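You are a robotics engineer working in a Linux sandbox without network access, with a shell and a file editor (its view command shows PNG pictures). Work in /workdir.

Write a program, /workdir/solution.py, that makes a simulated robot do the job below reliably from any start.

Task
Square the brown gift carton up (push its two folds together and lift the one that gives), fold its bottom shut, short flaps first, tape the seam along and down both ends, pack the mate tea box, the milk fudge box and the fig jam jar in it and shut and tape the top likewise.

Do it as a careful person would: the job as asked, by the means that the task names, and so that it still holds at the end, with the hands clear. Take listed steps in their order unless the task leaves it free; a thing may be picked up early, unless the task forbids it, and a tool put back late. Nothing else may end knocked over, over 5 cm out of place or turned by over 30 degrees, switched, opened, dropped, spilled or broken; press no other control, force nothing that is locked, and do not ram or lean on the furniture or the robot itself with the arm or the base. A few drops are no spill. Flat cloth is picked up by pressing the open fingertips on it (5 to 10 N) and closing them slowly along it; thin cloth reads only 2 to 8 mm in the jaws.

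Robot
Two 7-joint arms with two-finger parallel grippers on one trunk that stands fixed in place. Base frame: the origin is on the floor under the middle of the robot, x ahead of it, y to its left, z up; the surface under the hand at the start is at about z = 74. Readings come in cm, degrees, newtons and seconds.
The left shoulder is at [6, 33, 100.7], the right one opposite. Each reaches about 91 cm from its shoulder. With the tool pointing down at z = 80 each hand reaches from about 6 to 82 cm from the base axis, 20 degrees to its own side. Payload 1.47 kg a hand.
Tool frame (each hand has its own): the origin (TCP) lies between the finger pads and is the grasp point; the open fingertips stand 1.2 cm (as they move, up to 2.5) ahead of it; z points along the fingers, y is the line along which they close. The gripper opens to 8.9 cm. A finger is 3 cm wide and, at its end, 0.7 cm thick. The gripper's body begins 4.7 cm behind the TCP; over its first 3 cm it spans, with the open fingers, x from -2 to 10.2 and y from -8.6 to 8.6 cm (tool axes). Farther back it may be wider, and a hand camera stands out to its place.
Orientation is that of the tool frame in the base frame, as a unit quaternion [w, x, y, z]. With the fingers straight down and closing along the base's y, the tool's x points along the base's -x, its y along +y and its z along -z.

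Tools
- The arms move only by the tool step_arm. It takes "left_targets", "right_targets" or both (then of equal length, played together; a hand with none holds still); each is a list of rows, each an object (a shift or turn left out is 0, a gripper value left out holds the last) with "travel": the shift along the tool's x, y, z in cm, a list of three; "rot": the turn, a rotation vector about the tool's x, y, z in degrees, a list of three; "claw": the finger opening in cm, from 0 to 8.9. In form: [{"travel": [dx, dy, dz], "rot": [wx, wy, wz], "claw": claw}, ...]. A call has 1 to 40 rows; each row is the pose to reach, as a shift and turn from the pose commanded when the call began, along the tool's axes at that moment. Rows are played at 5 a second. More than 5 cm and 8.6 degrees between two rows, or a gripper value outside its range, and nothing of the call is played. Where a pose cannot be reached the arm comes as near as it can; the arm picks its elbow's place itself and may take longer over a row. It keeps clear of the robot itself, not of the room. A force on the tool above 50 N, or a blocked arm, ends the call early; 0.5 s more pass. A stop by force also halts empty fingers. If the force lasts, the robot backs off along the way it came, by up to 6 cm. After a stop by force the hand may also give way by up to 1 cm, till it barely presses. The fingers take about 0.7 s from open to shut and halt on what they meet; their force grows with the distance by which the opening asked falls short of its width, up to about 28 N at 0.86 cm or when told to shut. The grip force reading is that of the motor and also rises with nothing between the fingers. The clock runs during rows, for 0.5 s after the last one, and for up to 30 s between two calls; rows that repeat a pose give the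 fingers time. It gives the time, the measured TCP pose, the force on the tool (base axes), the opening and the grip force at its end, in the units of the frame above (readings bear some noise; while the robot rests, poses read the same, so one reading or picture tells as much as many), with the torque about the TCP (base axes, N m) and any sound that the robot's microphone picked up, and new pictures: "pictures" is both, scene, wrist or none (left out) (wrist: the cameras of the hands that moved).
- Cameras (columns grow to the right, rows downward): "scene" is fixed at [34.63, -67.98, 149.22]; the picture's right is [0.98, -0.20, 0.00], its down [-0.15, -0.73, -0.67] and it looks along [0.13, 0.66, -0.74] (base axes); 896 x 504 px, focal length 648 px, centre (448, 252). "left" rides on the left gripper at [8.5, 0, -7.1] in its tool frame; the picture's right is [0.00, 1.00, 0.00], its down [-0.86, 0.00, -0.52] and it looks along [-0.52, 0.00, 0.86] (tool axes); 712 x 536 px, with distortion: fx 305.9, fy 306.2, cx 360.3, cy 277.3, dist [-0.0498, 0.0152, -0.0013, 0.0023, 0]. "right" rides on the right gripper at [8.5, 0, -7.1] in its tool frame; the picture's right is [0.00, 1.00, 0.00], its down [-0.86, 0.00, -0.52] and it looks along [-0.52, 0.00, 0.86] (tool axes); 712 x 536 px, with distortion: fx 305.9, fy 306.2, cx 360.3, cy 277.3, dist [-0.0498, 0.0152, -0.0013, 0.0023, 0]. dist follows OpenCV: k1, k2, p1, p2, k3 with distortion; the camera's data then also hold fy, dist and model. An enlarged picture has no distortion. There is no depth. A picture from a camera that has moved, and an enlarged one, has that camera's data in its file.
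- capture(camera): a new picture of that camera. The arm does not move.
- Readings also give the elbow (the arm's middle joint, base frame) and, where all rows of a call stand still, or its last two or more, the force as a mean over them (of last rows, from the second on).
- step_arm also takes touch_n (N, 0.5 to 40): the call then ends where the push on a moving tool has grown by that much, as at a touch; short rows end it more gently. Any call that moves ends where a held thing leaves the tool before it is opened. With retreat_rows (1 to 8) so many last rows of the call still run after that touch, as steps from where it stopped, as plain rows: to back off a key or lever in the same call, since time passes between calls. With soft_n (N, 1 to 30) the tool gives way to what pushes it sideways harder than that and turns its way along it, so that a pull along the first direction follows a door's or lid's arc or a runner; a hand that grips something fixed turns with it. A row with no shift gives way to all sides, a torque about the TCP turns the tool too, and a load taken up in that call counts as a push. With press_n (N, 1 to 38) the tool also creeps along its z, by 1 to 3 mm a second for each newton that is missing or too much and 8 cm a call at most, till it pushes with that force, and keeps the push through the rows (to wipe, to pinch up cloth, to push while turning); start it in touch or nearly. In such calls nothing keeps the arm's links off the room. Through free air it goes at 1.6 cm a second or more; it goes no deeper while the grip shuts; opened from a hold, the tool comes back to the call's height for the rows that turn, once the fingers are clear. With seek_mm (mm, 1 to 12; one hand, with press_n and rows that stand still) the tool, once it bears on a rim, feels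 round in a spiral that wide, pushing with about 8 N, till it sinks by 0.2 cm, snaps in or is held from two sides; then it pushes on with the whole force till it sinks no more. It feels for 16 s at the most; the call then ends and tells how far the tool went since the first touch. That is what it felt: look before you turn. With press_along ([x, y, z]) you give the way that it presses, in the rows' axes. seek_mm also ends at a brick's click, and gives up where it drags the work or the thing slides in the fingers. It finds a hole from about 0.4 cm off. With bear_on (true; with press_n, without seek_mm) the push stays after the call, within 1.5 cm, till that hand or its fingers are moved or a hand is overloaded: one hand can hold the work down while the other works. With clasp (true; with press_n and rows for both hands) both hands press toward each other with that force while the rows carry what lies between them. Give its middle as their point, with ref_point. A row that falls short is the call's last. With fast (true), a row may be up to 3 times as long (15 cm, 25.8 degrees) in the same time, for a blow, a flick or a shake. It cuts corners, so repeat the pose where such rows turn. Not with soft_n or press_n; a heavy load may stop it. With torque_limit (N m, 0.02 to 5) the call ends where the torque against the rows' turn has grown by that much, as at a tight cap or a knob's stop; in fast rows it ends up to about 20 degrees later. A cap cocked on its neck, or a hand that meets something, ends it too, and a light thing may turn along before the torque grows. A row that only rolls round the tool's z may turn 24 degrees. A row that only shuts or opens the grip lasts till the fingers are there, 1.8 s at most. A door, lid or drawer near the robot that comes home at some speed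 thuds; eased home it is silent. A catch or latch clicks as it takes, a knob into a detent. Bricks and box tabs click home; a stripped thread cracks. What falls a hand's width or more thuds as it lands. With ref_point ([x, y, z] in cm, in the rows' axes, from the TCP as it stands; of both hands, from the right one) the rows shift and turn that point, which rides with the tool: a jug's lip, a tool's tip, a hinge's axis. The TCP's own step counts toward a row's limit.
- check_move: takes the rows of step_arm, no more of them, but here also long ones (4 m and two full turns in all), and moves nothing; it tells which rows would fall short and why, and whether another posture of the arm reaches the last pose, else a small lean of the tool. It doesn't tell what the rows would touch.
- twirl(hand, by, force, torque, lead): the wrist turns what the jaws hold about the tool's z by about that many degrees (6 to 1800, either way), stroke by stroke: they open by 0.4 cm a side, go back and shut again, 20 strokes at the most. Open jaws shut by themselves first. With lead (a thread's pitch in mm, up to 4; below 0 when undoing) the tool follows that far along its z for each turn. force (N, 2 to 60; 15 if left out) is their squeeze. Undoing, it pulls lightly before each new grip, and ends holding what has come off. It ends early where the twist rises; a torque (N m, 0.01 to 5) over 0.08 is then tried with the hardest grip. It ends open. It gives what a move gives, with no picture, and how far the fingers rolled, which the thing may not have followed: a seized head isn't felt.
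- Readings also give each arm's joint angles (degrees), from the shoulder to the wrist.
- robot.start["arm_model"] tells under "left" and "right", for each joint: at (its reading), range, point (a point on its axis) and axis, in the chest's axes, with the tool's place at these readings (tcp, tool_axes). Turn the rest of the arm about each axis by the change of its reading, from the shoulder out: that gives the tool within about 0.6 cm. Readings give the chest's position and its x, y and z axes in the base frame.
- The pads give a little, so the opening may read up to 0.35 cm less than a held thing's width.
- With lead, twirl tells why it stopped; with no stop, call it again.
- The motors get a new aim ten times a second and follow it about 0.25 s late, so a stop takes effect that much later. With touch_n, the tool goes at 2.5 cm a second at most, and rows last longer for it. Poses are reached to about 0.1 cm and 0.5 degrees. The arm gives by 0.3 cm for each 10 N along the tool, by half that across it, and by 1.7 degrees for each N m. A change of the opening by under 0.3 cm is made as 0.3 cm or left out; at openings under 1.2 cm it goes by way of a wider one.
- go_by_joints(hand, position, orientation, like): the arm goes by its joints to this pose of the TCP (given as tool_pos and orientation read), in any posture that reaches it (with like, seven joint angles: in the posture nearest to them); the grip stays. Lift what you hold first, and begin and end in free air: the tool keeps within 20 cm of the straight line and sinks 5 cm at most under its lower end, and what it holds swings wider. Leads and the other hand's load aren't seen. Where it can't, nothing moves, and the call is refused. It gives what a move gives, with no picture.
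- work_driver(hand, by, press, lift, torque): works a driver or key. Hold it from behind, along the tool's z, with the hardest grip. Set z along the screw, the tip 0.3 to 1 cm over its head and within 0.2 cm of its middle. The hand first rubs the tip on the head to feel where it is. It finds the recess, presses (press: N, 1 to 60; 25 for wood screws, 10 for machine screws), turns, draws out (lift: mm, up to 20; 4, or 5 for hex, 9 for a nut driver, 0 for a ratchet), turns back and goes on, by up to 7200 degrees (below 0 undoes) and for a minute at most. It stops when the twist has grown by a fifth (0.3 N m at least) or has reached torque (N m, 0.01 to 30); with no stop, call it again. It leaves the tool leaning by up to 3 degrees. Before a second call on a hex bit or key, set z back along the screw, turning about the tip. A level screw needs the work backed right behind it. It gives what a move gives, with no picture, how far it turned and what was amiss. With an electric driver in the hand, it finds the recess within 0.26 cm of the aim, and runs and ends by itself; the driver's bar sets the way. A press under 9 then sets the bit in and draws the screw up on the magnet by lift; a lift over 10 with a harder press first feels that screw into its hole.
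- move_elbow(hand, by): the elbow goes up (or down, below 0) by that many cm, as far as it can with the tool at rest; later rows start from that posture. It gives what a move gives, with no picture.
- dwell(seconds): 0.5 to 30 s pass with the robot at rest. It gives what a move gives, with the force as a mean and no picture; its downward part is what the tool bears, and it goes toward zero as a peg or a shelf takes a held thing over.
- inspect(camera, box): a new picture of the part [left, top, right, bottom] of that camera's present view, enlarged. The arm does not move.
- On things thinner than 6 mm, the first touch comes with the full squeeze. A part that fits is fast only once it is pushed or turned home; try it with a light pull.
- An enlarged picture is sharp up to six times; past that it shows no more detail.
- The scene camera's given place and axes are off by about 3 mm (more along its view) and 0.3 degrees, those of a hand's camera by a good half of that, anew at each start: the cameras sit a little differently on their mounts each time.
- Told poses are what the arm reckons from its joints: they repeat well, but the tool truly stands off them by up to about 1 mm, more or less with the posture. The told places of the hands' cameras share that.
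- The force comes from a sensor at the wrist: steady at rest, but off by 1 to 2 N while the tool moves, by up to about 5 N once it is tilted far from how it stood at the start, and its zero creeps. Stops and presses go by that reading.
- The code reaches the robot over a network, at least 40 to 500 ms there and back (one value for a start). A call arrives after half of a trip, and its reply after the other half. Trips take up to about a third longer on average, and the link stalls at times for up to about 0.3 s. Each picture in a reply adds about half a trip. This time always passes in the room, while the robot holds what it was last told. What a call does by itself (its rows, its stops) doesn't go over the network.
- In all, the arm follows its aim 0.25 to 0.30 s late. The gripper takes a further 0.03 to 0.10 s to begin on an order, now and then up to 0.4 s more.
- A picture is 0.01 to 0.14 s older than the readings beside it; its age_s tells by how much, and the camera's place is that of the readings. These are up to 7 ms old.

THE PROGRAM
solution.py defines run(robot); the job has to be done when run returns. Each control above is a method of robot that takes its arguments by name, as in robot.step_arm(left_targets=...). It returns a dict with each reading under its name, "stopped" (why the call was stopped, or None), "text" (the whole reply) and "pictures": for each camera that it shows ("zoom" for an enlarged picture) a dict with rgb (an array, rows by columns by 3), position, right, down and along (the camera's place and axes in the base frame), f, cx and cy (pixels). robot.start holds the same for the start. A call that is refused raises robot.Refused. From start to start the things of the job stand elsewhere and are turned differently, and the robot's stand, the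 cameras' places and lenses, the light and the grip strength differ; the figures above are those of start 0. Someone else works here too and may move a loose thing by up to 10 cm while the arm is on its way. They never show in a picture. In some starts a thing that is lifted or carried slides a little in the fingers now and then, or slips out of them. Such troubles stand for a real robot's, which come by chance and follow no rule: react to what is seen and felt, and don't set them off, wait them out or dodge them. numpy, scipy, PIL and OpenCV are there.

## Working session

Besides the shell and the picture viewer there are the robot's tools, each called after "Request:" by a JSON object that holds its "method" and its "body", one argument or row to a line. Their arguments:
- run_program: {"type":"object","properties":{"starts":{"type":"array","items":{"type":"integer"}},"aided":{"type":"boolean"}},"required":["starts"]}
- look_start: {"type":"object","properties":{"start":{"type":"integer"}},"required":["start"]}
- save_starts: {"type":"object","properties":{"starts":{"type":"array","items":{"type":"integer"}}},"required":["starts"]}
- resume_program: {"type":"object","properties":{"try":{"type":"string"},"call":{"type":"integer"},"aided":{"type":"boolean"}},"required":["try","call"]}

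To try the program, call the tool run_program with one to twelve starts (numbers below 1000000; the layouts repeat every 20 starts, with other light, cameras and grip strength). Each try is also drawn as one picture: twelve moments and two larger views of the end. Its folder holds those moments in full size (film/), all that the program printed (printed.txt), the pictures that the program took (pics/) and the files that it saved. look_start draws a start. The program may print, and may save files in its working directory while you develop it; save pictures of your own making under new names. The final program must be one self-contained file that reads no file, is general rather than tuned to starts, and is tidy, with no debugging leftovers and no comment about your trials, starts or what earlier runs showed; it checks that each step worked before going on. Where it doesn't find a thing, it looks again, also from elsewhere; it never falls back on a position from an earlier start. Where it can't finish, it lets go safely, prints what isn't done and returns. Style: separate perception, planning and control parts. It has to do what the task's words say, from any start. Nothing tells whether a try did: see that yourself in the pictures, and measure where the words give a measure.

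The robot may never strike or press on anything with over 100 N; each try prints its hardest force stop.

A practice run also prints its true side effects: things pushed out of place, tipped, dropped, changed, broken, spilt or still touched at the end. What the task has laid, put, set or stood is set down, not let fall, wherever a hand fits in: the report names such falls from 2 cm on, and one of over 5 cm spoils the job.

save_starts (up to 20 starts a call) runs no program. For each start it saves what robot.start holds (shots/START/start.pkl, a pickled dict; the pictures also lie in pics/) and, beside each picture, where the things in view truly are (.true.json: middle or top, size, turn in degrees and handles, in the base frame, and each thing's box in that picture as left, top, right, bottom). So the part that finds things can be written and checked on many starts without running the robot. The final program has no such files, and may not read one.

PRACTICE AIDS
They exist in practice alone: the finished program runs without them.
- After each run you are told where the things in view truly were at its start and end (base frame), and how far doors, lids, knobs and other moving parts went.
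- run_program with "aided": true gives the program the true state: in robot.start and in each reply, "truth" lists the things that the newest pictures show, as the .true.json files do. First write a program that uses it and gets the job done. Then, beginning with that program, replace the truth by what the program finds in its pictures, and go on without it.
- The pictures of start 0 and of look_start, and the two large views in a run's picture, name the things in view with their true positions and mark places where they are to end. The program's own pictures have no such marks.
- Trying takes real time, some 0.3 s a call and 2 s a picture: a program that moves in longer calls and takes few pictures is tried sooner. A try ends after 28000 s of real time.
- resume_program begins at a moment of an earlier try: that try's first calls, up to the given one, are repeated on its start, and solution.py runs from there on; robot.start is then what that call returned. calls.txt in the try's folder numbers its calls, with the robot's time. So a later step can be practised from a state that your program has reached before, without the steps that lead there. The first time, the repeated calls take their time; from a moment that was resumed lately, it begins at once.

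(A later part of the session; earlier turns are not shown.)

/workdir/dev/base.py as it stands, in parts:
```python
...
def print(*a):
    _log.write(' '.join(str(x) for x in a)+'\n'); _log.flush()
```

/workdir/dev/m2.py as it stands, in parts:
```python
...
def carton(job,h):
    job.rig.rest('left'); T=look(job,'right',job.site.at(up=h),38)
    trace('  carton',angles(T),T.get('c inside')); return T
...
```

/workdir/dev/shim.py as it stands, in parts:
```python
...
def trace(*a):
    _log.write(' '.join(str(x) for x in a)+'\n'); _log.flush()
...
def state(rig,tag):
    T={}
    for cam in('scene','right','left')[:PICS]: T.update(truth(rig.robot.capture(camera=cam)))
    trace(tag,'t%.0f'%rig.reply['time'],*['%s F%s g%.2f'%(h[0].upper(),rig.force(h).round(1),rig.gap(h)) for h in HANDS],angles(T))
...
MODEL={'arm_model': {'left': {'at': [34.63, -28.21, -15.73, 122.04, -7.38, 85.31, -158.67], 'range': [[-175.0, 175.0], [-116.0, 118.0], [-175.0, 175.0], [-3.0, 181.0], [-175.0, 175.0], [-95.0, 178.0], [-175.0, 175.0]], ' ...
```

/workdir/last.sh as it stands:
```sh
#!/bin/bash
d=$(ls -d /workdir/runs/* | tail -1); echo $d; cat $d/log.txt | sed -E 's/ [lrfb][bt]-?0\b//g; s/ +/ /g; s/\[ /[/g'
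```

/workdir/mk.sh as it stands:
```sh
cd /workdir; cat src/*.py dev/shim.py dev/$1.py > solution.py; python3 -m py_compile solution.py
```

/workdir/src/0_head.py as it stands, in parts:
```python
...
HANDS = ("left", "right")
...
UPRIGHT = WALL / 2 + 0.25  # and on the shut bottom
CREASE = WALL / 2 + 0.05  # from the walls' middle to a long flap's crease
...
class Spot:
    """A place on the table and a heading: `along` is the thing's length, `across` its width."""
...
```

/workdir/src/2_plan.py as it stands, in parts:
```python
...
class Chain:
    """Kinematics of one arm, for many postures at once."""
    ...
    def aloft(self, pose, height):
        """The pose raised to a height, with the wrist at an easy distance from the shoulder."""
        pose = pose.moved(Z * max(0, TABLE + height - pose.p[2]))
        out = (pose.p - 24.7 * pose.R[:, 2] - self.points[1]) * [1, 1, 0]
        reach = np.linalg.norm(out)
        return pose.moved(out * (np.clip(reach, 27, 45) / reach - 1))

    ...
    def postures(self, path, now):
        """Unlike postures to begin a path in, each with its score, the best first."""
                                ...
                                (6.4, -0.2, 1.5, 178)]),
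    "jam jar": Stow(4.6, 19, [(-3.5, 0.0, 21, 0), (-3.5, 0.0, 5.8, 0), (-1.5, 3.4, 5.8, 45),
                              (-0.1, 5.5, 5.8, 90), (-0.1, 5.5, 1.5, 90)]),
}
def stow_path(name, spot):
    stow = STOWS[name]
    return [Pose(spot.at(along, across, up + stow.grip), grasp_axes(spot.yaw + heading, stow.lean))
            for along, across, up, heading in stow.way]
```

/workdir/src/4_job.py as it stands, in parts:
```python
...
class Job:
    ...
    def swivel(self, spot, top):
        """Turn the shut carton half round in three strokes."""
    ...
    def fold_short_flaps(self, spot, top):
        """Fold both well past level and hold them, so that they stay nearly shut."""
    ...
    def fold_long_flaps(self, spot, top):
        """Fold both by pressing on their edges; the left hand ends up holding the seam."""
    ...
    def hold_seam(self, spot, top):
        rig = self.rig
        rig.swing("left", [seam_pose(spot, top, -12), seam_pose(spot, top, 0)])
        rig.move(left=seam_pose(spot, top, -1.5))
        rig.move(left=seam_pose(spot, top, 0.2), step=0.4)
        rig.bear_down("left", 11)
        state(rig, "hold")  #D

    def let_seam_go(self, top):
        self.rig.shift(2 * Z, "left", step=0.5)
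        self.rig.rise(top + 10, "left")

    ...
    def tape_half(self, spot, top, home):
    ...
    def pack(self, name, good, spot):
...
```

```bash
cd /workdir; cat dev/shim.py dev/m1.py dev/m2.py; cat dev/view.py; cat mont.py
```

```text
np.set_printoptions(precision=2, suppress=True, linewidth=170, legacy='1.25')
_log=open('log.txt','w')
def trace(*a):
    _log.write(' '.join(str(x) for x in a)+'\n'); _log.flush()
def truth(rep):
    t=rep.get('truth') or []
    if isinstance(t,dict): t=t['things']
    return {x['name'].replace('brown gift carton','c').strip():x for x in t}
def angles(T):
    o=[]
    for n,k in (('right wall','RW'),('back wall','BW'),('left wall','LW'),('left bottom flap','lb'),('right bottom flap','rb'),('front bottom flap','fb'),('back bottom flap','bb'),('left top flap','lt'),('right top flap','rt'),('front top flap','ft'),('back top flap','bt')):
        if 'c '+n in T: o.append('%s%.0f'%(k,T['c '+n]['now']))
    c=T.get('c')
    return ' '.join(o)+(' | %s y%s t%s'%(c['centre'],c['yaw'],c['tilt']) if c else '')
PICS=0;VERBOSE=0
def state(rig,tag):
    T={}
    for cam in('scene','right','left')[:PICS]: T.update(truth(rig.robot.capture(camera=cam)))
    trace(tag,'t%.0f'%rig.reply['time'],*['%s F%s g%.2f'%(h[0].upper(),rig.force(h).round(1),rig.gap(h)) for h in HANDS],angles(T))
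def resumed(robot):
    if 'arm_model' not in robot.start: robot.start.update(MODEL)
MODEL={'arm_model': {'left': {'at': [34.63, -28.21, -15.73, 122.04, -7.38, 85.31, -158.67], 'range': [[-175.0, 175.0], [-116.0, 118.0], [-175.0, 175.0], [-3.0, 181.0], [-175.0, 175.0], [-95.0, 178.0], [-175.0, 175.0]], 'point': [[6.0, 33.0, 0.0], [6.0, 33.0, 0.0], [-5.39, 40.87, 25.82], [-0.92, 39.51, 28.21], [31.83, 27.81, 33.07], [31.83, 27.81, 33.07], [38.91, 25.05, 23.37]], 'axis': [[0.0, 0.0, -1.0], [0.5683, 0.8228, 0.0], [0.3889, -0.2686, -0.8812], [0.3504, 0.9278, -0.1282], [-0.9286, 0.362, 0.0818], [0.3632, 0.9317, -0.0002], [0.0001, 0.0001, 1.0]], 'slides': [False, False, False, False, False, False, False], 'tcp': [38.91, 25.05, 8.39], 'tool_axes': [[-1.0, -0.0006, 0.0001], [-0.0006, 1.0, -0.0002], [-0.0001, -0.0001, -1.0]]}, 'right': {'at': [59.58, -24.57, -21.45, 119.23, -8.81, 83.87, -139.25], 'range': [[-175.0, 175.0], [-116.0, 118.0], [-175.0, 175.0], [-3.0, 181.0], [-175.0, 175.0], [-95.0, 178.0], [-175.0, 175.0]], 'point': [[6.0, -33.0, 0.0], [6.0, -33.0, 0.0], [-0.17, -43.51, 26.65], [3.74, -40.65, 28.68], [30.89, -18.73, 32.65], [30.89, -18.73, 32.65], [36.64, -13.76, 22.96]], 'axis': [[0.0, 0.0, 1.0], [-0.8624, 0.5063, 0.0], [-0.2105, -0.3586, 0.9094], [-0.6342, 0.7581, 0.1521], [0.752, 0.6505, -0.1063], [-0.6542, 0.7563, -0.0002], [0.0005, 0.0001, -1.0]], 'slides': [False, False, False, False, False, False, False], 'tcp': [36.65, -13.76, 7.98], 'tool_axes': [[-1.0, -0.0018, -0.0005], [-0.0018, 1.0, 0.0001], [0.0005, 0.0001, -1.0]]}}, 'chest position': [0.01, 0.01, 100.7]}
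def cam_at(target,dist,along,right=Y):
    a=unit(along); r=unit(right-a*(right@a)); d=np.cross(a,r)
    C=np.column_stack([[0,1,0],unit([-.856,0,-.517]),unit([-.517,0,.856])])
    R=np.column_stack([r,d,a])@C.T
    return Pose(np.asarray(target)-a*dist-R@np.array([8.5,0,-7.1]),R,OPEN)
def look(job,hand,target,dist=48,along=(.25,0,-1)):
    P=cam_at(np.array(target,float),dist,along); job.rig.swing(hand,[P]); job.rig.grip(hand,OPEN)
    return truth(job.rig.robot.capture(camera=hand))
def carton(job,h):
    job.rig.rest('left'); T=look(job,'right',job.site.at(up=h),38)
    trace('  carton',angles(T),T.get('c inside')); return T
def mid(T):
    P=[T[k]['centre'] for k in('c','c back wall') if k in T]
    return P
def run(robot):
    global PICS; PICS=2
    resumed(robot); job=Job(robot); rig=job.rig
    try:
        rig.rest('left')
        T=look(job,'right',[50,-25,74]); T.update(look(job,'right',[45,-52,74],40)); rig.rest('right'); T.update(look(job,'left',[50,14,74])); rig.rest('left')
        trace({k:(t['centre'],t.get('yaw')) for k,t in T.items() if k[:2]!='c '})
        c=T['c']; yaw=c['yaw']+180; f=Spot(*c['centre'][:2],yaw); flat=Spot(*f.at(-8.6)[:2],yaw)
        lf=70
        job.site=site=Spot(min(max(46,flat.x-9),lf-16.5),-18,90); trace('site',site)
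        gun=Spot(*T['red tape gun']['centre'][:2],T['red tape gun']['yaw']); gun=Spot(*gun.at(3.5,-1)[:2],gun.yaw)
        job.square_up(flat)
        T2=carton(job,8); c=T2['c']; a=90
        for k in('c left wall','c right wall'):
            if k in T2: a=T2[k]['now']
        tube=Spot(*c['centre'][:2],c['yaw']+180); trace('tube',tube,a); tube=Spot(*tube.at(-15*cos(a)/sin(a))[:2],tube.yaw); job.carry(tube,17.4*sin(a)+.35)
        job.roll(STAND_UP,site); carton(job,18)
        for top in(ON_FLAPS+CREASE,UPRIGHT+CREASE):
            job.fold_short_flaps(site,top); job.fold_long_flaps(site,top)
            for half in(0,1):
                job.tape_half(site,top,gun); job.let_seam_go(top); carton(job,top)
                if not half: job.swivel(site,top); carton(job,top); job.hold_seam(site,top)
            if top>15:
                job.roll(LAY_DOWN,site); carton(job,8); job.roll(SET_UPRIGHT,site); carton(job,10); rig.rest('right')
                for n,k in(('tea box','mate tea box'),('fudge box','milk fudge box'),('jam jar','fig jam jar')):
                    job.pack(n,Spot(*T[k]['centre'][:2],T[k]['yaw']),site)
                T3=carton(job,10); trace({k:(t['centre'],t.get('yaw'),t.get('tilt')) for k,t in T3.items() if k[:2]!='c '})
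    except Trouble as e:
        trace('TROUBLE',e); state(rig,'end')
def cam_at(target,dist,along,right=Y):
    a=unit(along); r=unit(right-a*(right@a)); d=np.cross(a,r)
    C=np.column_stack([[0,1,0],unit([-.856,0,-.517]),unit([-.517,0,.856])])
    R=np.column_stack([r,d,a])@C.T
    return Pose(np.asarray(target)-a*dist-R@np.array([8.5,0,-7.1]),R,OPEN)
def look(job,hand,target,dist=48,along=(.25,0,-1)):
    P=cam_at(np.array(target,float),dist,along); job.rig.swing(hand,[P]); job.rig.grip(hand,OPEN)
    return truth(job.rig.robot.capture(camera=hand))
def carton(job,h):
    job.rig.rest('left'); T=look(job,'right',job.site.at(up=h),38)
    trace('  carton',angles(T),T.get('c inside')); return T
def mid(T):
    P=[T[k]['centre'] for k in('c','c back wall') if k in T]
    return P
def run(robot):
    global PICS; PICS=2
    resumed(robot); job=Job(robot); rig=job.rig
    job.site=site=Spot(46,-18,90); gun=Spot(*Spot(47.9,-48.6,10).at(3.5,-1)[:2],10)
    T={'mate tea box':(42.2,16.9,-154),'milk fudge box':(54.4,27.5,64),'fig jam jar':(41.1,29.4,0)}
    try:
        for top in(ON_FLAPS+CREASE,UPRIGHT+CREASE):
            job.fold_short_flaps(site,top); job.fold_long_flaps(site,top)
            for half in(0,1):
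                job.tape_half(site,top,gun); job.let_seam_go(top); carton(job,top)
                if not half: job.swivel(site,top); carton(job,top); job.hold_seam(site,top)
            if top>15:
                job.roll(LAY_DOWN,site); carton(job,8); job.roll(SET_UPRIGHT,site); carton(job,10); rig.rest('right')
                for n,k in(('tea box','mate tea box'),('fudge box','milk fudge box'),('jam jar','fig jam jar')):
                    job.pack(n,Spot(*T[k]),site)
                T3=carton(job,10); trace({k:(t['centre'],t.get('yaw'),t.get('tilt')) for k,t in T3.items() if k[:2]!='c '})
    except Trouble as e:
        trace('TROUBLE',e); state(rig,'end')
import numpy as np, cv2, json
def load(path):
    c=json.load(open(path+'.json')); im=cv2.imread(path+'.png')
    for k in('position','right','down','along'): c[k]=np.array(c[k],float)
    c['im']=im; return c
def KD(c): return np.array([[c['f'],0,c['cx']],[0,c.get('fy',c['f']),c['cy']],[0,0,1]]),np.array(c.get('dist',[0]*5),float)
def proj(c,P):
    P=np.asarray(P,float).reshape(-1,3); R=np.array([c['right'],c['down'],c['along']]); K,D=KD(c)
    return cv2.projectPoints((P-c['position'])@R.T,np.zeros(3),np.zeros(3),K,D)[0][:,0]
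def ortho(c,o,e1,e2,r1,r2,s=20,grid=True):
    a=np.arange(r1[0],r1[1],1/s); b=np.arange(r2[0],r2[1],1/s)
    A,B=np.meshgrid(a,b); P=np.asarray(o)+A[...,None]*e1+B[...,None]*e2
    uv=proj(c,P).reshape(*A.shape,2).astype(np.float32)
    im=cv2.remap(c['im'],uv[...,0],uv[...,1],cv2.INTER_CUBIC)
    if grid:
        ov=im.copy()
        for x in range(int(np.ceil(r1[0])),int(r1[1])+1):
            X=int(round((x-r1[0])*s)); cv2.line(ov,(X,0),(X,im.shape[0]),(255,255,0) if x%5 else (0,0,255),1)
        for y in range(int(np.ceil(r2[0])),int(r2[1])+1):
            Y=int(round((y-r2[0])*s)); cv2.line(ov,(0,Y),(im.shape[1],Y),(255,255,0) if y%5 else (0,0,255),1)
        im=cv2.addWeighted(im,.7,ov,.3,0)
        for x in range(int(np.ceil(r1[0]/5))*5,int(r1[1])+1,5): cv2.putText(im,str(x),(int((x-r1[0])*s)+2,12),0,.45,(0,0,255),1)
        for y in range(int(np.ceil(r2[0]/5))*5,int(r2[1])+1,5): cv2.putText(im,str(y),(2,int((y-r2[0])*s)-2),0,.45,(0,0,255),1)
    return im
def ray(c,uv):
    K,D=KD(c); x=cv2.undistortPoints(np.array([[uv]],float),K,D)[0,0]
    d=c['right']*x[0]+c['down']*x[1]+c['along']; return d/np.linalg.norm(d)
def tri(obs):
    A=np.zeros((3,3));b=np.zeros(3)
    for c,uv in obs:
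        d=ray(c,uv); M=np.eye(3)-np.outer(d,d); A+=M;b+=M@c['position']
    p=np.linalg.solve(A,b); return p,[float(np.linalg.norm(proj(c,p)[0]-uv)) for c,uv in obs]
import sys,glob
from PIL import Image,ImageDraw
# usage: mont.py run cols scale crop(l,t,r,b or -) names...
run=sys.argv[1]; d=sorted(glob.glob('/workdir/runs/*'))[-1] if run=='-' else glob.glob('/workdir/runs/%03d_*'%int(run))[0]
cols=int(sys.argv[2]); sc=float(sys.argv[3]); crop=None if sys.argv[4]=='-' else tuple(map(int,sys.argv[4].split(',')))
fs=[]
for n in sys.argv[5:]: fs+=sorted(glob.glob(d+'/'+(n if '/' in n else 'pics/'+n)+'*.png')+glob.glob(d+'/'+n+'*.jpg'))
ims=[]
for f in fs:
    im=Image.open(f).convert('RGB')
    if crop: im=im.crop(crop)
    im=im.resize((int(im.width*sc),int(im.height*sc)),Image.LANCZOS); ImageDraw.Draw(im).text((3,3),f.split('/')[-1],fill=(255,0,255)); ims.append(im)
w=max(i.width for i in ims);h=max(i.height for i in ims)
W=Image.new('RGB',(w*min(cols,len(ims)),h*((len(ims)+cols-1)//cols)))
for i,im in enumerate(ims): W.paste(im,(i%cols*w,i//cols*h))
W.save('/workdir/v/a.png'); print(W.size,len(ims))
```

Request:
{"method": "resume_program", "body": {
  "try": "030_start0",
  "call": 133,
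  "aided": true
}}

```text
start 0: the program ran to its end; ended at 743 s after 357 calls; force stops 0; side effects: gift jam is still touched; picture: runs/031_start0/film.png
truly, at the start (base frame, cm): brown gift carton middle [47.9, -6.2, 74.2], turned -110.0 degrees; mate tea box middle [42.2, 16.9, 76.0], turned -154.0 degrees; brown gift carton inside top [43.7, -4.7, 82.8], turned -110.0 degrees; milk fudge box middle [54.4, 27.5, 75.5], turned 64.0 degrees; fig jam jar middle [41.1, 29.4, 77.0], turned -80.0 degrees; brown gift carton back bottom flap middle [33.4, -19.1, 75.2], turned to 0.0 degrees (shut 90.0, open 0.0); brown gift carton back wall middle [42.2, -22.2, 75.2], turned to 178.0 degrees (shut 90.0, open 0.0); brown gift carton right bottom flap middle [32.6, -22.5, 74.5], turned to -0.0 degrees (shut 90.0, open 0.0); brown gift carton front bottom flap middle [39.1, -3.1, 74.2], turned to 0.0 degrees (shut 90.0, open 0.0); brown gift carton right wall middle [41.0, -25.6, 74.5], turned to 2.0 degrees (shut 90.0, open 0.0); brown gift carton left bottom flap middle [40.7, 0.1, 74.9], turned to 0.0 degrees (shut 90.0, open 0.0); brown gift carton left wall middle [49.1, -2.9, 74.9], turned to 2.0 degrees (shut 90.0, open 0.0); brown gift carton back top flap middle [51.0, -25.4, 75.2], turned to 0.0 degrees (shut 90.0, open 0.0); brown gift carton right top flap middle [49.5, -28.6, 74.5], turned to -0.0 degrees (shut 90.0, open 0.0); brown gift carton front top flap middle [56.8, -9.4, 74.2], turned to 0.0 degrees (shut 90.0, open 0.0); brown gift carton left top flap middle [57.6, -6.0, 74.9], turned to 0.0 degrees (shut 90.0, open 0.0)
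truly, at the end (base frame, cm): brown gift carton middle [37.5, -18.1, 79.2], turned 89.0 degrees; mate tea box middle [46.0, -23.8, 76.7], turned -78.0 degrees; brown gift carton inside top [46.2, -18.2, 74.8], turned 89.0 degrees; milk fudge box middle [45.8, -11.8, 76.2], turned 88.0 degrees; fig jam jar middle [41.1, 29.3, 111.5], turned -80.0 degrees; brown gift carton left top flap middle [46.0, -30.2, 88.2], turned to -0.0 degrees (shut 90.0, open 0.0); brown gift carton front top flap middle [37.6, -18.1, 88.6], turned to 0.9 degrees (shut 90.0, open 0.0); brown gift carton back top flap middle [54.8, -18.0, 88.6], turned to 0.7 degrees (shut 90.0, open 0.0); brown gift carton left wall middle [46.0, -30.2, 79.2], turned to 88.9 degrees (shut 90.0, open 0.0); brown gift carton right top flap middle [46.3, -5.9, 88.2], turned to 0.0 degrees (shut 90.0, open 0.0)
truly, parts that move: brown gift carton back bottom flap turns from 90 (shut) to 0 (open) degrees: 0 at the start, -1 to 90.3 on the way, 90.2 at the end; brown gift carton back wall turns from 90 (shut) to 0 (open) degrees: 178 at the start, 47.8 to 178 on the way, 91.1 at the end; brown gift carton right bottom flap turns from 90 (shut) to 0 (open) degrees: -0 at the start, -0 to 116.7 on the way, 89.9 at the end; brown gift carton front bottom flap turns from 90 (shut) to 0 (open) degrees: 0 at the start, 0 to 90.3 on the way, 90.2 at the end; brown gift carton right wall turns from 90 (shut) to 0 (open) degrees: 2 at the start, 2 to 132.2 on the way, 88.9 at the end; brown gift carton left bottom flap turns from 90 (shut) to 0 (open) degrees: 0 at the start, 0 to 117.2 on the way, 89.9 at the end; brown gift carton left wall turns from 90 (shut) to 0 (open) degrees: 2 at the start, 2 to 132.2 on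 the way, 88.9 at the end; brown gift carton back top flap turns from 90 (shut) to 0 (open) degrees: 0 at the start, -0.1 to 2.8 on the way, 0.7 at the end
```

```bash
cd /workdir; ./last.sh | cut -c1-200; tail -5 runs/031_start0/printed.txt
```

```text
/workdir/runs/031_start0
shorts t196 L F[1. -0.3 3.2] g0.00 R F[0.2 -0.7 3. ] g0.00 RW89 BW91 LW89 lb117 rb116 bt1 | [37.4, -17.9, 87.6] y-90.0 t90
shorts rest t205 L F[0.6 0.1 -0.1] g0.00 R F[0. -0.3 -0.4] g0.00 RW89 BW91 LW89 lb69 rb69 ft1 | [37.3, -17.9, 87.6] y-90.0 t90
long t218 L F[0.3 0.2 -0.3] g0.00 R F[-0.5 -0.5 2.5] g8.87 RW89 BW91 LW89 lb93 rb93 ft2 | [37.3, -17.9, 87.6] y-90.0 t90
long t223 L F[1. 0.6 7.8] g0.00 R F[-1.6 -0.9 1.9] g8.87 RW89 BW91 LW89 lb93 rb93 fb39 ft-1 bt3 | [37.7, -18.0, 87.6] y-90.0 t90
long t230 L F[1.3 0.4 4.7] g0.00 R F[-0.2 -0.6 -0.4] g8.87 RW89 BW91 LW89 lb90 rb90 fb90 ft2 | [37.2, -18.0, 87.6] y-90.0 t90
long t239 L F[-0.2 0.9 5.6] g0.00 R F[-0.1 -0.4 -0.7] g8.87 RW89 BW91 LW89 lb90 rb90 fb90 ft1 bt1 | [37.3, -18.0, 87.6] y-90.0 t90
long t249 L F[2.1 -0.3 4.4] g0.00 R F[-2. -1. 6.8] g0.00 RW89 BW91 LW89 lb90 rb90 fb90 bb90 bt2 | [37.5, -18.0, 87.6] y-90.0 t90
held t257 L F[-1.1 4.4 10.9] g0.00 R F[-0.1 -0.7 -0.4] g0.00 RW89 BW91 LW89 lb90 rb90 fb90 bb90 ft-1 bt3 | [37.6, -18.0, 87.6] y-90.0 t90
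gun t281 L F[-0.4 2.4 10.4] g0.00 R F[0. -1.2 -4.7] g2.20 RW89 BW91 LW89 lb90 rb90 fb90 bb90 bt3 | [37.6, -18.0, 87.6] y-90.0 t90
 found [-0.01 -9.65 1.49] [0. 0. 0.6]
 found [-0.04 -13.72 -5.22] [0. -0.1 -0.3]
 wall -5.2 1.2 7.0 2.24 [-0.5 2.7 10.6]
 wall -5.2 1.14 6.9 2.24 [-0.4 2.7 10.6]
 wall -3.0 1.09 5.6 2.24 [-0.6 3.3 10.6]
 wall -0.6 1.2 6.2 2.24 [-0.9 4.5 11.2]
 top -11.2 0.7 [0.3 -1.2 8.4] 2.2 [0.1 2.1 10.2]
 top -11.0 0.68 [0.3 -1.4 8.6] 2.2 [0.2 2. 10.2]
 top -9.0 0.65 [0.5 -1.4 9.2] 2.2 [0.1 2.1 10.2]
 top -7.0 0.6 [0.2 -1.3 8.5] 2.2 [0. 2.1 10.3]
 top -5.0 0.58 [0.3 -1.4 8.8] 2.2 [-0.1 2.4 10.4]
 top -3.0 0.54 [0.4 -1.4 8.5] 2.2 [-0.1 2.3 10.3]
 top -1.0 0.52 [0.1 -1.3 9.3] 2.2 [-0.1 2.2 10.3]
 top 1.0 0.46 [0.8 -0.9 9.7] 2.2 [-0.1 2. 10.2]
 top 3.0 0.38 [-0.1 -1.1 9.7] 2.2 [0. 2. 10.1]
 gun down [-0.16 -0. -0.01] [65.3, -46.4, -116.3, 161.6, -9.0, -20.6, -66.6]
 carton RW89 BW91 LW89 lb90 rb90 fb90 bb90 ft1 bt1 | [37.5, -18.0, 87.6] y-90.0 t90 {'name': 'brown gift carton inside', 'top': [46.1, -18.0, 92.1], 'size': [22.8, 15.8], 'yaw': -90.0}
 squeezed -0.49 10.5
 set down [array([-0.46, 0.2 , 0.13]), array([0.46, -0.56, 0.44])] [-1.6 1.2 0.3] [0.6 -1.6 -0.7]
stroke t386 L F[-0.4 0.3 -0.5] g6.95 R F[0. -1. -0.5] g6.99 RW89 BW91 LW89 lb90 rb90 fb90 bb90 | [41.0, -25.1, 87.6] y-34.0 t90
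 squeezed -0.61 10.5
 set down [array([-0.38, 0.21, 0.02]), array([0.62, -0.72, 0.38])] [-1.6 1. 0. ] [1.1 -1.8 -0.3]
stroke t408 L F[-0.4 0.3 -0.4] g6.95 R F[-0.3 -1.1 -0.2] g6.99 RW89 BW91 LW89 lb90 rb90 fb90 bb90 bt1 | [53.2, -23.3, 87.6] y55.0 t90
 squeezed -0.40 9.7
 set down [array([0.03, 0.41, -0.07]), array([0.25, -0.63, 0.15])] [0.3 2.3 -0.3] [0.1 -2.7 0.2]
stroke t427 L F[0.4 0. -0.2] g6.95 R F[-0.2 -1.2 0.3] g6.99 RW89 BW91 LW89 lb90 rb90 fb90 bb90 ft1 bt1 | [55.1, -18.2, 87.6] y91.0 t90
 carton RW89 BW91 LW89 lb90 rb90 fb90 bb90 ft1 bt1 | [55.1, -18.2, 87.6] y91.0 t90 {'name': 'brown gift carton inside', 'top': [46.4, -18.3, 92.1], 'size': [22.8, 15.8], 'yaw': 91.0}
hold t452 L F[-0.4 2.9 10.5] g0.00 R F[-0.6 -0.9 0. ] g8.87 RW89 BW91 LW89 lb90 rb90 fb90 bb90 ft2 | [55.2, -18.2, 87.6] y91.0 t90
gun t474 L F[0.2 2.5 11.6] g0.00 R F[-0.5 -1.2 -4.2] g2.20 RW89 BW91 LW89 lb90 rb90 fb90 bb90 ft2 | [55.2, -18.2, 87.6] y91.0 t90
 found [-0.04 -9.72 1.46] [0. -0.1 0.5]
 found [0.14 -13.59 -5.18] [-0.1 -0.4 0. ]
 wall -5.2 1.2 7.3 2.24 [0.1 2.7 11.6]
 wall -5.2 1.1 7.2 2.24 [0.1 2.8 11.7]
 wall -3.0 1.01 5.5 2.24 [0. 3.1 11.8]
 wall -0.6 1.14 6.7 2.24 [-0.8 4.9 11.1]
 top -11.0 0.7 [-0.2 -0.8 7.6] 2.2 [0.7 2.1 11.3]
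 top -10.8 0.72 [-0.2 -1.3 8.1] 2.2 [0.7 2.1 11.4]
 top -8.8 0.71 [-0.2 -0.8 7.9] 2.2 [0.6 2. 11.3]
 top -6.8 0.72 [0.1 -1.1 7.9] 2.2 [0.4 2.3 11.4]
 top -4.8 0.72 [0. -0.6 8.8] 2.2 [0.6 2.2 11.4]
 top -2.8 0.69 [0.1 -1.1 9.1] 2.2 [0.5 2.3 11.5]
 top -0.8 0.64 [-0.4 -1.1 10. ] 2.2 [0.3 2.1 11.4]
 top 1.2 0.55 [0. -0.6 8.9] 2.2 [0.5 2. 11.4]
 top 3.2 0.5 [0. -1.3 9.4] 2.2 [0.3 2.4 11.4]
 gun down [-0.03 -0.24 0.14] [66.1, -44.9, -118.3, 161.0, -15.0, -20.3, -61.3]
 carton RW89 BW91 LW89 lb90 rb90 fb90 bb90 ft1 bt1 | [55.1, -18.2, 87.6] y91.0 t90 {'name': 'brown gift carton inside', 'top': [46.4, -18.3, 92.1], 'size': [22.8, 15.8], 'yaw': 91.0}
 swung right [48. -66. -61. 135. 10. 59. -124.] [55. -78. -62. 135. -7. 59. -111.]
 squeezed -0.21 7.5
rolled t574 L F[1.2 7.9 0. ] g4.08 R F[0.3 -10. -0.9] g4.01 RW89 BW91 LW89 lb90 rb90 fb90 bb90 ft1 bt1 | [46.2, -18.3, 75.2] y90.0 t0
 set down [array([0.15, 0.41, 0.35]), array([0.13, -0.47, 0.48])] [1.3 1. -0.1] [-0.2 -2.5 0.3]
released t581 L F[1.5 -0.1 0.1] g4.05 R F[0.1 -1.7 0.2] g4.01 BW91 LW89 lb90 fb90 bb90 ft1 bt1 | [46.2, -18.3, 74.2] y90.0 t0
 carton RW89 BW91 LW89 lb90 fb90 bb90 ft1 bt1 | [46.2, -18.3, 74.2] y90.0 t0 {'name': 'brown gift carton inside', 'top': [50.7, -18.3, 82.8], 'size': [22.8, 15.8], 'yaw': 90.0}
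 swung right [44. -65. -61. 140. 18. 53. -142.] [55. -85. -63. 140. -10. 51. -120.]
 squeezed -0.36 8.8
rolled t616 L F[1.8 8.3 -0.6] g4.01 R F[-0.8 -10.1 -0.2] g4.05 RW89 BW91 LW89 lb90 rb90 fb90 bb90 bt1 | [37.4, -18.1, 80.4] y89.0 t90
 set down [array([0.34, 0.57, 0.22]), array([0.02, -0.63, 0.19])] [1.3 1. 0. ] [-0.8 -2.7 0.4]
released t624 L F[1.2 -0.4 -0.2] g4.01 R F[-0.3 -1.5 0.3] g4.01 RW89 BW91 LW89 lb90 rb90 bb90 ft1 bt1 | [37.5, -18.1, 79.2] y89.0 t90
 carton RW89 BW91 LW89 lb90 rb90 fb90 bb90 ft1 bt1 | [37.5, -18.1, 79.2] y89.0 t90 {'name': 'brown gift carton inside', 'top': [46.2, -18.2, 74.8], 'size': [22.8, 15.8], 'yaw': 89.0}
lifted t656 L F[0.6 0. -1. ] g4.92 R F[-0.8 -1. 0. ] g8.87 RW89 BW91 LW89 rb90 fb90 bb90 ft1 bt1 | [37.5, -18.1, 79.2] y89.0 t90
 put 0.7199999999999931
packed t682 L F[0.5 -0.1 0.3] g5.87 R F[-0.7 -0.6 0. ] g8.87 RW89 BW91 LW89 lb90 rb90 fb90 bb90 ft1 bt1 | [37.5, -18.1, 79.2] y89.0 t90
lifted t700 L F[0.2 0. -1.4] g4.67 R F[-1.1 -1. -0.1] g8.87 RW89 LW89 ft1 bt1 | [37.5, -18.1, 79.2] y89.0 t90
 put 0.730000000000004
packed t726 L F[0.2 -0.1 0.2] g5.64 R F[-0.6 -1. 0. ] g8.87 RW89 BW91 LW89 lb90 rb90 fb90 bb90 ft1 bt1 | [37.5, -18.1, 79.2] y89.0 t90
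lifted t741 L F[0.7 -0.3 -2.1] g5.32 R F[-0.6 -1. 0.2] g8.87 RW89 LW89 ft1 bt1 | [37.5, -18.1, 79.2] y89.0 t90
TROUBLE the left arm cannot reach what it has to
end t742 L F[0.7 -0.1 -2.3] g5.32 R F[-0.6 -1.1 0.3] g8.87 LW89 ft1 bt1 | [37.5, -18.1, 79.2] y89.0 t90
```

View /workdir/runs/031_start0/film.png

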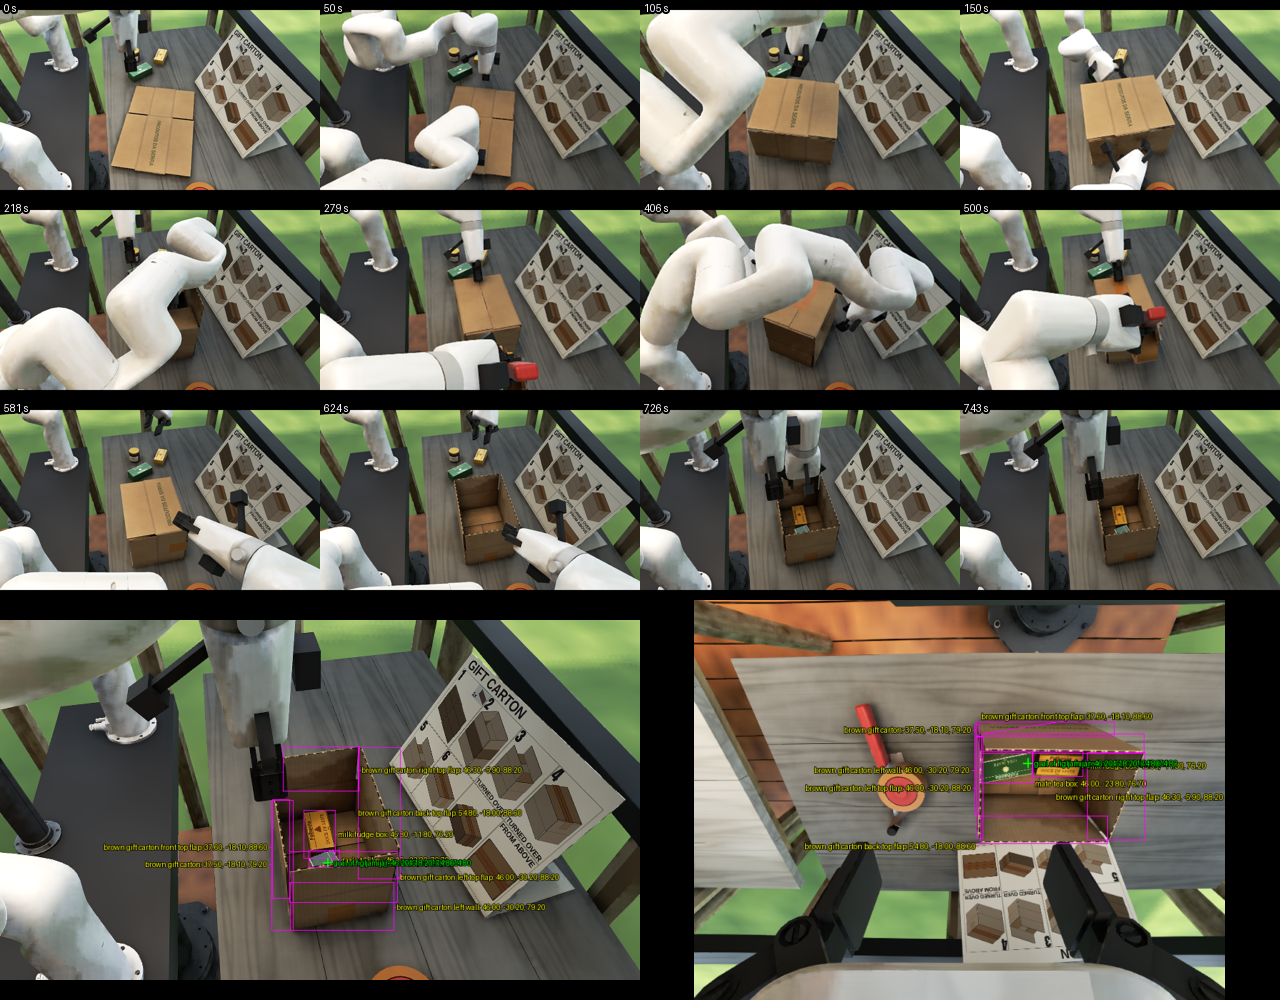

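```bash
cd /workdir; ls runs/031_start0/pics | grep png | tr '\n' ' '; echo; grep -n -E "go_by|capture" runs/031_start0/calls.txt | cut -c1-70 | tail -120 | awk '{printf "%s | ", $0} END {print ""}' | cut -c1-3000
```

```text
157_right.png 169_scene.png 170_right.png 174_scene.png 175_right.png 187_scene.png 188_right.png 191_scene.png 192_right.png 195_scene.png 196_right.png 200_scene.png 201_right.png 205_scene.png 206_right.png 211_scene.png 212_right.png 223_scene.png 224_right.png 268_right.png 290_scene.png 291_right.png 307_scene.png 308_right.png 322_scene.png 323_right.png 333_right.png 342_scene.png 343_right.png 353_scene.png 354_right.png 396_right.png 413_scene.png 414_right.png 421_scene.png 422_right.png 432_right.png 450_scene.png 451_right.png 458_scene.png 459_right.png 469_right.png 482_scene.png 483_right.png 493_scene.png 494_right.png 503_scene.png 504_right.png 514_scene.png 515_right.png 524_scene.png 525_right.png 527_scene.png 528_right.png 
2:2 2.2 s go_by_joints | 6:6 6.0 s go_by_joints | 10:10 8.3 s capture | 12:12 15.3 s go_by_joints | 16:16 18.0 s capture | 18:18 25.4 s go_by_joints | 22:22 29.2 s go_by_joints | 26:26 31.8 s capture | 28:28 35.0 s go_by_joints | 32:32 43.3 s go_by_joints | 36:36 46.9 s go_by_joints | 48:48 61.5 s capture | 49:49 61.6 s capture | 51:51 66.7 s capture | 52:52 66.8 s capture | 54:54 71.1 s capture | 55:55 71.2 s capture | 57:57 75.1 s capture | 58:58 75.2 s capture | 61:61 88.2 s capture | 62:62 88.3 s capture | 66:66 98.2 s go_by_joints | 70:70 103.2 s go_by_joints | 74:74 106.1 s capture | 76:76 109.0 s go_by_joints | 80:80 115.5 s go_by_joints | 96:96 135.1 s capture | 97:97 135.2 s capture | 99:99 138.9 s go_by_joints | 103:103 145.2 s go_by_joints | 114:114 159.6 s capture | 115:115 159.7 s capture | 122:122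 167.2 s capture | 123:123 167.3 s capture | 125:125 171.6 s go_by_joints | 129:129 176.2 s go_by_joints | 133:133 178.5 s capture | 135:135 181.7 s go_by_joints | 139:139 186.0 s go_by_joints | 144:144 196.0 s capture | 145:145 196.1 s capture | 149:149 205.1 s capture | 150:150 205.2 s capture | 152:152 208.2 s go_by_joints | 156:156 212.2 s go_by_joints | 161:161 217.7 s capture | 162:162 217.7 s capture | 165:165 223.3 s capture | 166:166 223.4 s capture | 169:169 229.8 s capture | 170:170 229.8 s capture | 174:174 238.7 s capture | 175:175 238.8 s capture | 179:179 249.0 s capture | 180:180 249.0 s capture | 185:185 257.3 s capture | 186:186 257.4 s capture | 188:188 263.4 s go_by_joints | 196:196 281.0 s capture | 197:197 281.1 s capture | 229:229 349.7 s go_by_joints | 233:233 356.1 s go_by_joints | 237:237 359.0 s capture | 239:239 362.3 s go_by_joints | 243:243 368.3 s go_by_joints | 258:258 385.8 s capture | 259:259 385.9 s capture | 274:274 407.5 s capture | 275:275 407.6 s capture | 289:289 427.4 s capture | 290:290 427.4 s capture | 292:292 431.7 s go_by_joints | 296:296 438.4 s go_by_joints | 300:300 441.3 s capture | 302:302 444.4 s go_by_joints | 308:308 451.6 s capture | 309:309 451.6 s capture | 311:311 456.2 s go_by_joints | 319:319 473.8 s capture | 320:320 473.9 s capture | 352:352 543.1 s go_by_joints | 356:356 549.6 s go_by_joints | 360:360 552.5 s capture | 362:362 556.3 s go_by_joints | 366:366 561.3 s go_by_joints | 376:376 573.8 s capture | 377:377 573.8 s capture | 384:384 581.4 s capture | 385:385 581.4 s capture | 387:387 585.6 s go_by_joints | 391:391 590.5 s go_by_joints | 395:395 593.4 s capture | 397:397 597.5 s go_by_joints | 401:401 602.4 s go_by_joints | 412:412 616.2 s capture | 413:413 616.3 s capture | 420:420 624.2 s capture | 421:421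 624.3 s capture | 423:423 628.2 s go_by_joints | 427:427 633.2 s go_by_joints | 431:431 636.3 s capture | 433:433 638.9 s go_by_joints | 437:437 645.5 s go_by_joints | 444:444 655.5 s capture | 445:445 655.6 s capture | 447:447 659.6 s go_by_joints | 455:455 681.8 s capture | 456:456 681.9 s capture | 458:458 689.8 s go_by_joints | 465:465 699.9 s capture | 466:466 700.
```

```bash
cd /workdir; python3 mont.py 31 3 0.6 - 268_right 333_right 396_right 432_right 469_right 527_scene
```

```text
(1611, 642) 6
```

View /workdir/v/a.png

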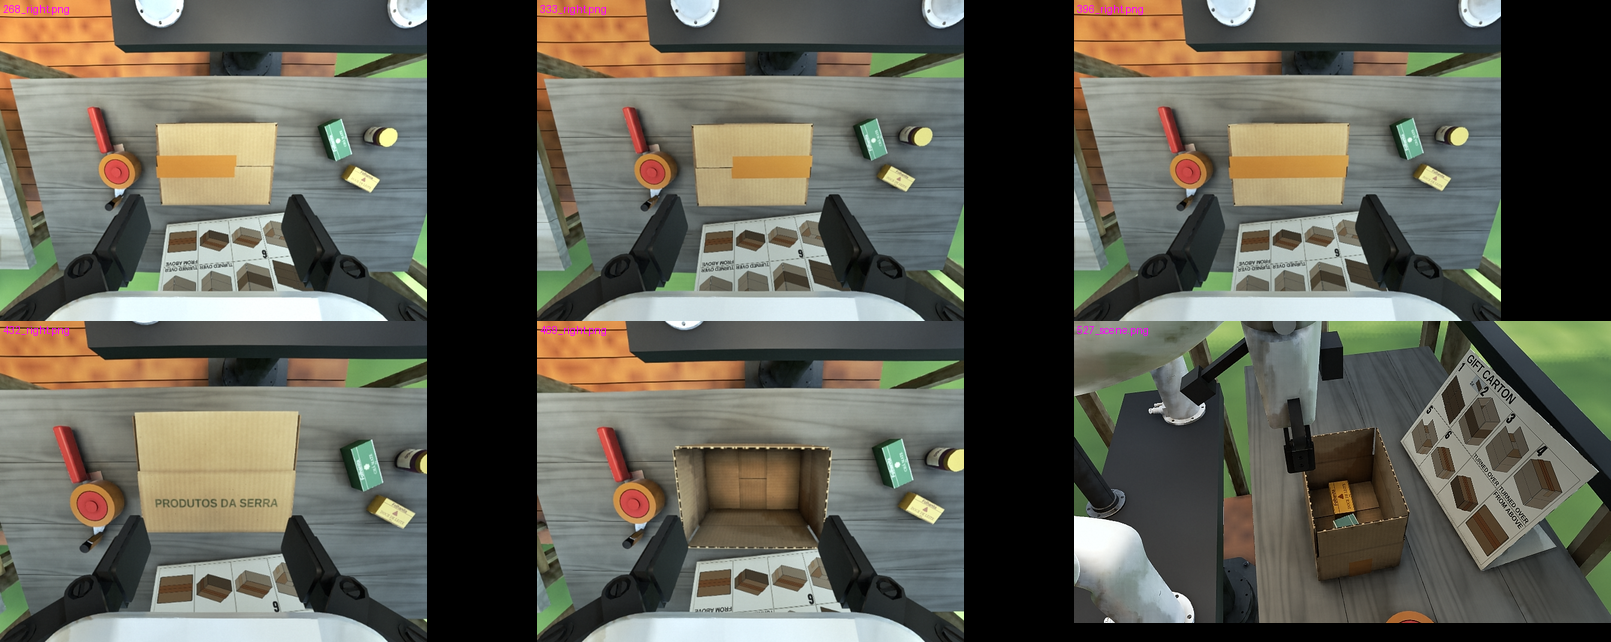

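```bash
cd /workdir; python3 - <<'E'
s=open('src/2_plan.py').read()
s=s.replace('''[(-3.5, 0.0, 21, 0), (-3.5, 0.0, 5.8, 0), (-1.5, 3.4, 5.8, 45),
                              (-0.1, 5.5, 5.8, 90), (-0.1, 5.5, 1.5, 90)]''','''[(3.5, 0.0, 21, 180), (3.5, 0.0, 5.8, 180), (1.5, 3.4, 5.8, 135),
                              (0.0, 5.5, 5.8, 90), (0.0, 5.5, 1.5, 90)]''')
open('src/2_plan.py','w').write(s)
s=open('dev/m2.py').read()
i=s.index('    try:')
s=s[:i]+'''    try:
        site=job.site=Spot(46.2,-18.2,89)
        job.pack('jam jar',Spot(*T['fig jam jar']),site)
        T3=carton(job,10); trace({k:(t['centre'],t.get('yaw'),t.get('tilt')) for k,t in T3.items() if k[:2]!='c '})
        top=UPRIGHT+CREASE
        job.fold_short_flaps(site,top); job.fold_long_flaps(site,top)
        for half in(0,1):
            job.tape_half(site,top,gun); job.let_seam_go(top); carton(job,top)
            if not half: job.swivel(site,top); carton(job,top); job.hold_seam(site,top)
    except Trouble as e:
        trace('TROUBLE',e); state(rig,'end')
'''
open('dev/m3.py','w').write(s)
E
sh mk.sh m3; sed -n '474,482p' runs/031_start0/calls.txt
```

```text
474 722.5 s step_arm
475 726.1 s step_arm
476 726.2 s capture
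477 726.2 s capture
478 729.2 s step_arm
479 730.7 s go_by_joints
480 730.7 s check_move
481 732.3 s step_arm
482 733.9 s step_arm
```

Request:
{"method": "resume_program", "body": {
  "try": "031_start0",
  "call": 477,
  "aided": true
}}

```text
start 0: the program ran to its end; ended at 743 s after 13 calls; force stops 0; side effects: gift jam is still touched; picture: runs/032_start0/film.png
truly, at the start (base frame, cm): brown gift carton middle [47.9, -6.2, 74.2], turned -110.0 degrees; mate tea box middle [42.2, 16.9, 76.0], turned -154.0 degrees; brown gift carton inside top [43.7, -4.7, 82.8], turned -110.0 degrees; milk fudge box middle [54.4, 27.5, 75.5], turned 64.0 degrees; fig jam jar middle [41.1, 29.4, 77.0], turned -80.0 degrees; brown gift carton back bottom flap middle [33.4, -19.1, 75.2], turned to 0.0 degrees (shut 90.0, open 0.0); brown gift carton back wall middle [42.2, -22.2, 75.2], turned to 178.0 degrees (shut 90.0, open 0.0); brown gift carton right bottom flap middle [32.6, -22.5, 74.5], turned to -0.0 degrees (shut 90.0, open 0.0); brown gift carton front bottom flap middle [39.1, -3.1, 74.2], turned to 0.0 degrees (shut 90.0, open 0.0); brown gift carton right wall middle [41.0, -25.6, 74.5], turned to 2.0 degrees (shut 90.0, open 0.0); brown gift carton left bottom flap middle [40.7, 0.1, 74.9], turned to 0.0 degrees (shut 90.0, open 0.0); brown gift carton left wall middle [49.1, -2.9, 74.9], turned to 2.0 degrees (shut 90.0, open 0.0); brown gift carton back top flap middle [51.0, -25.4, 75.2], turned to 0.0 degrees (shut 90.0, open 0.0); brown gift carton right top flap middle [49.5, -28.6, 74.5], turned to -0.0 degrees (shut 90.0, open 0.0); brown gift carton front top flap middle [56.8, -9.4, 74.2], turned to 0.0 degrees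 (shut 90.0, open 0.0); brown gift carton left top flap middle [57.6, -6.0, 74.9], turned to 0.0 degrees (shut 90.0, open 0.0)
truly, at the end (base frame, cm): brown gift carton middle [37.5, -18.1, 79.2], turned 89.0 degrees; mate tea box middle [46.0, -23.8, 76.7], turned -78.0 degrees; brown gift carton inside top [46.2, -18.2, 74.8], turned 89.0 degrees; milk fudge box middle [45.8, -11.8, 76.2], turned 88.0 degrees; fig jam jar middle [41.1, 29.3, 111.4], turned -80.0 degrees; brown gift carton left top flap middle [46.0, -30.2, 88.2], turned to -0.0 degrees (shut 90.0, open 0.0); brown gift carton front top flap middle [37.6, -18.1, 88.6], turned to 0.9 degrees (shut 90.0, open 0.0); brown gift carton back top flap middle [54.8, -18.0, 88.6], turned to 0.7 degrees (shut 90.0, open 0.0); brown gift carton left wall middle [46.0, -30.2, 79.2], turned to 88.9 degrees (shut 90.0, open 0.0); brown gift carton right top flap middle [46.3, -5.9, 88.2], turned to 0.0 degrees (shut 90.0, open 0.0)
truly, parts that move: brown gift carton back bottom flap turns from 90 (shut) to 0 (open) degrees: 0 at the start, -1 to 90.3 on the way, 90.2 at the end; brown gift carton back wall turns from 90 (shut) to 0 (open) degrees: 178 at the start, 90.3 to 178 on the way, 91.1 at the end; brown gift carton right bottom flap turns from 90 (shut) to 0 (open) degrees: -0 at the start, -0 to 116.7 on the way, 89.9 at the end; brown gift carton front bottom flap turns from 90 (shut) to 0 (open) degrees: 0 at the start, 0 to 90.3 on the way, 90.2 at the end; brown gift carton right wall turns from 90 (shut) to 0 (open) degrees: 2 at the start, 2 to 89.7 on the way, 88.9 at the end; brown gift carton left bottom flap turns from 90 (shut) to 0 (open) degrees: 0 at the start, 0 to 117.2 on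 the way, 89.9 at the end; brown gift carton left wall turns from 90 (shut) to 0 (open) degrees: 2 at the start, 2 to 89.7 on the way, 88.9 at the end; brown gift carton back top flap turns from 90 (shut) to 0 (open) degrees: 0 at the start, -0.1 to 2.8 on the way, 0.7 at the end
```

```bash
cd /workdir; ./last.sh | cut -c1-250
```

```text
/workdir/runs/032_start0
lifted t741 L F[0.8 -0.4 -2.1] g5.32 R F[-0.8 -1. 0.2] g8.87 RW89 LW89 ft1 bt1 | [37.5, -18.1, 79.2] y89.0 t90
TROUBLE the left arm cannot reach what it has to
end t742 L F[0.8 -0.3 -2.2] g5.32 R F[-1. -1. 0.3] g8.87 LW89 ft1 bt1 | [37.5, -18.1, 79.2] y89.0 t90
```

```bash
cd /workdir; cat > dev/off.py <<'E'
import sys,os,glob
os.chdir('/workdir/v')
src=''.join(open(f).read() for f in sorted(glob.glob('/workdir/src/*.py')))+open('/workdir/dev/shim.py').read()
exec(compile(src,'src','exec'))
CH={h:Chain(MODEL,h) for h in HANDS}
Q0={h:np.radians(MODEL['arm_model'][h]['at']) for h in HANDS}
def best(h,path,now=None):
    c=CH[h]; r=c.postures([c.aloft(path[0],39)]+path,Q0[h] if now is None else now)
    return (round(r[0][0]),c.note) if r else None
E
cat > v/t.py <<'E'
exec(open('/workdir/dev/off.py').read())
for x in (39,43,46,49):
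  for y in(-14,-18,-21):
    site=Spot(x,y,90); w=stow_path('jam jar',site)
    print(x,y,[ (best('left',[p]) or [None])[0] for p in w], best('left',w))
E
python3 v/t.py
```

```text
39 -14 [-6, -7, -7, -6, -7] (-8, '[ 0.  0. -3.  0.  0. -0. -2.  0.] dip0 [ 69.  -3. -10.  93. -11. 107. -33.] [  55.   32.   -1.  105.  -27.   34. -105.]')
39 -18 [-14, -8, -8, -7, -8] (-16, '[ 0.  0. -4. -7.  0. -0. -2.  0.] dip0 [ 68.  -3.  -8.  93. -10. 107. -31.] [  55.   38.    2.   96.  -27.   39. -103.]')
39 -21 [-30, -12, -9, -8, -8] (-30, '[  0.   0.  -6. -19.   0.  -0.  -2.   0.] dip0 [ 68.  -3.  -7.  92. -10. 107. -30.] [  56.   42.    4.   88.  -27.   43. -103.]')
43 -14 [-10, -8, -7, -6, -7] (-12, '[ 0.  0. -4. -3.  0. -0. -2.  0.] dip0 [ 65.  -3. -10.  93. -12. 106. -36.] [  50.   36.    1.   99.  -27.   36. -109.]')
43 -18 [-24, -11, -8, -7, -8] (-25, '[  0.   0.  -6. -15.   0.  -0.  -2.   0.] dip0 [ 69.  -3. -12.  93. -11. 107. -34.] [  54.   42.   -1.   89.  -23.   40. -109.]')
43 -21 [None, -19, -12, -8, -9] None
46 -14 [-16, -8, -8, -7, -7] (-17, '[ 0.  0. -5. -8.  0. -0. -2.  0.] dip0 [ 65.  -4. -12.  93. -12. 106. -38.] [  49.   39.   -0.   94.  -24.   37. -113.]')
46 -18 [None, -15, -10, -8, -8] None
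46 -21 [None, -28, -17, -8, -9] None
49 -14 [-27, -11, -8, -7, -8] (-27, '[  0.   0.  -6. -17.   0.  -0.  -2.   0.] dip0 [ 65.  -4. -14.  93. -13. 105. -40.] [  48.   43.   -2.   88.  -21.   38. -117.]')
49 -18 [None, -23, -15, -8, -9] None
49 -21 [None, None, -25, -11, -10] None
```

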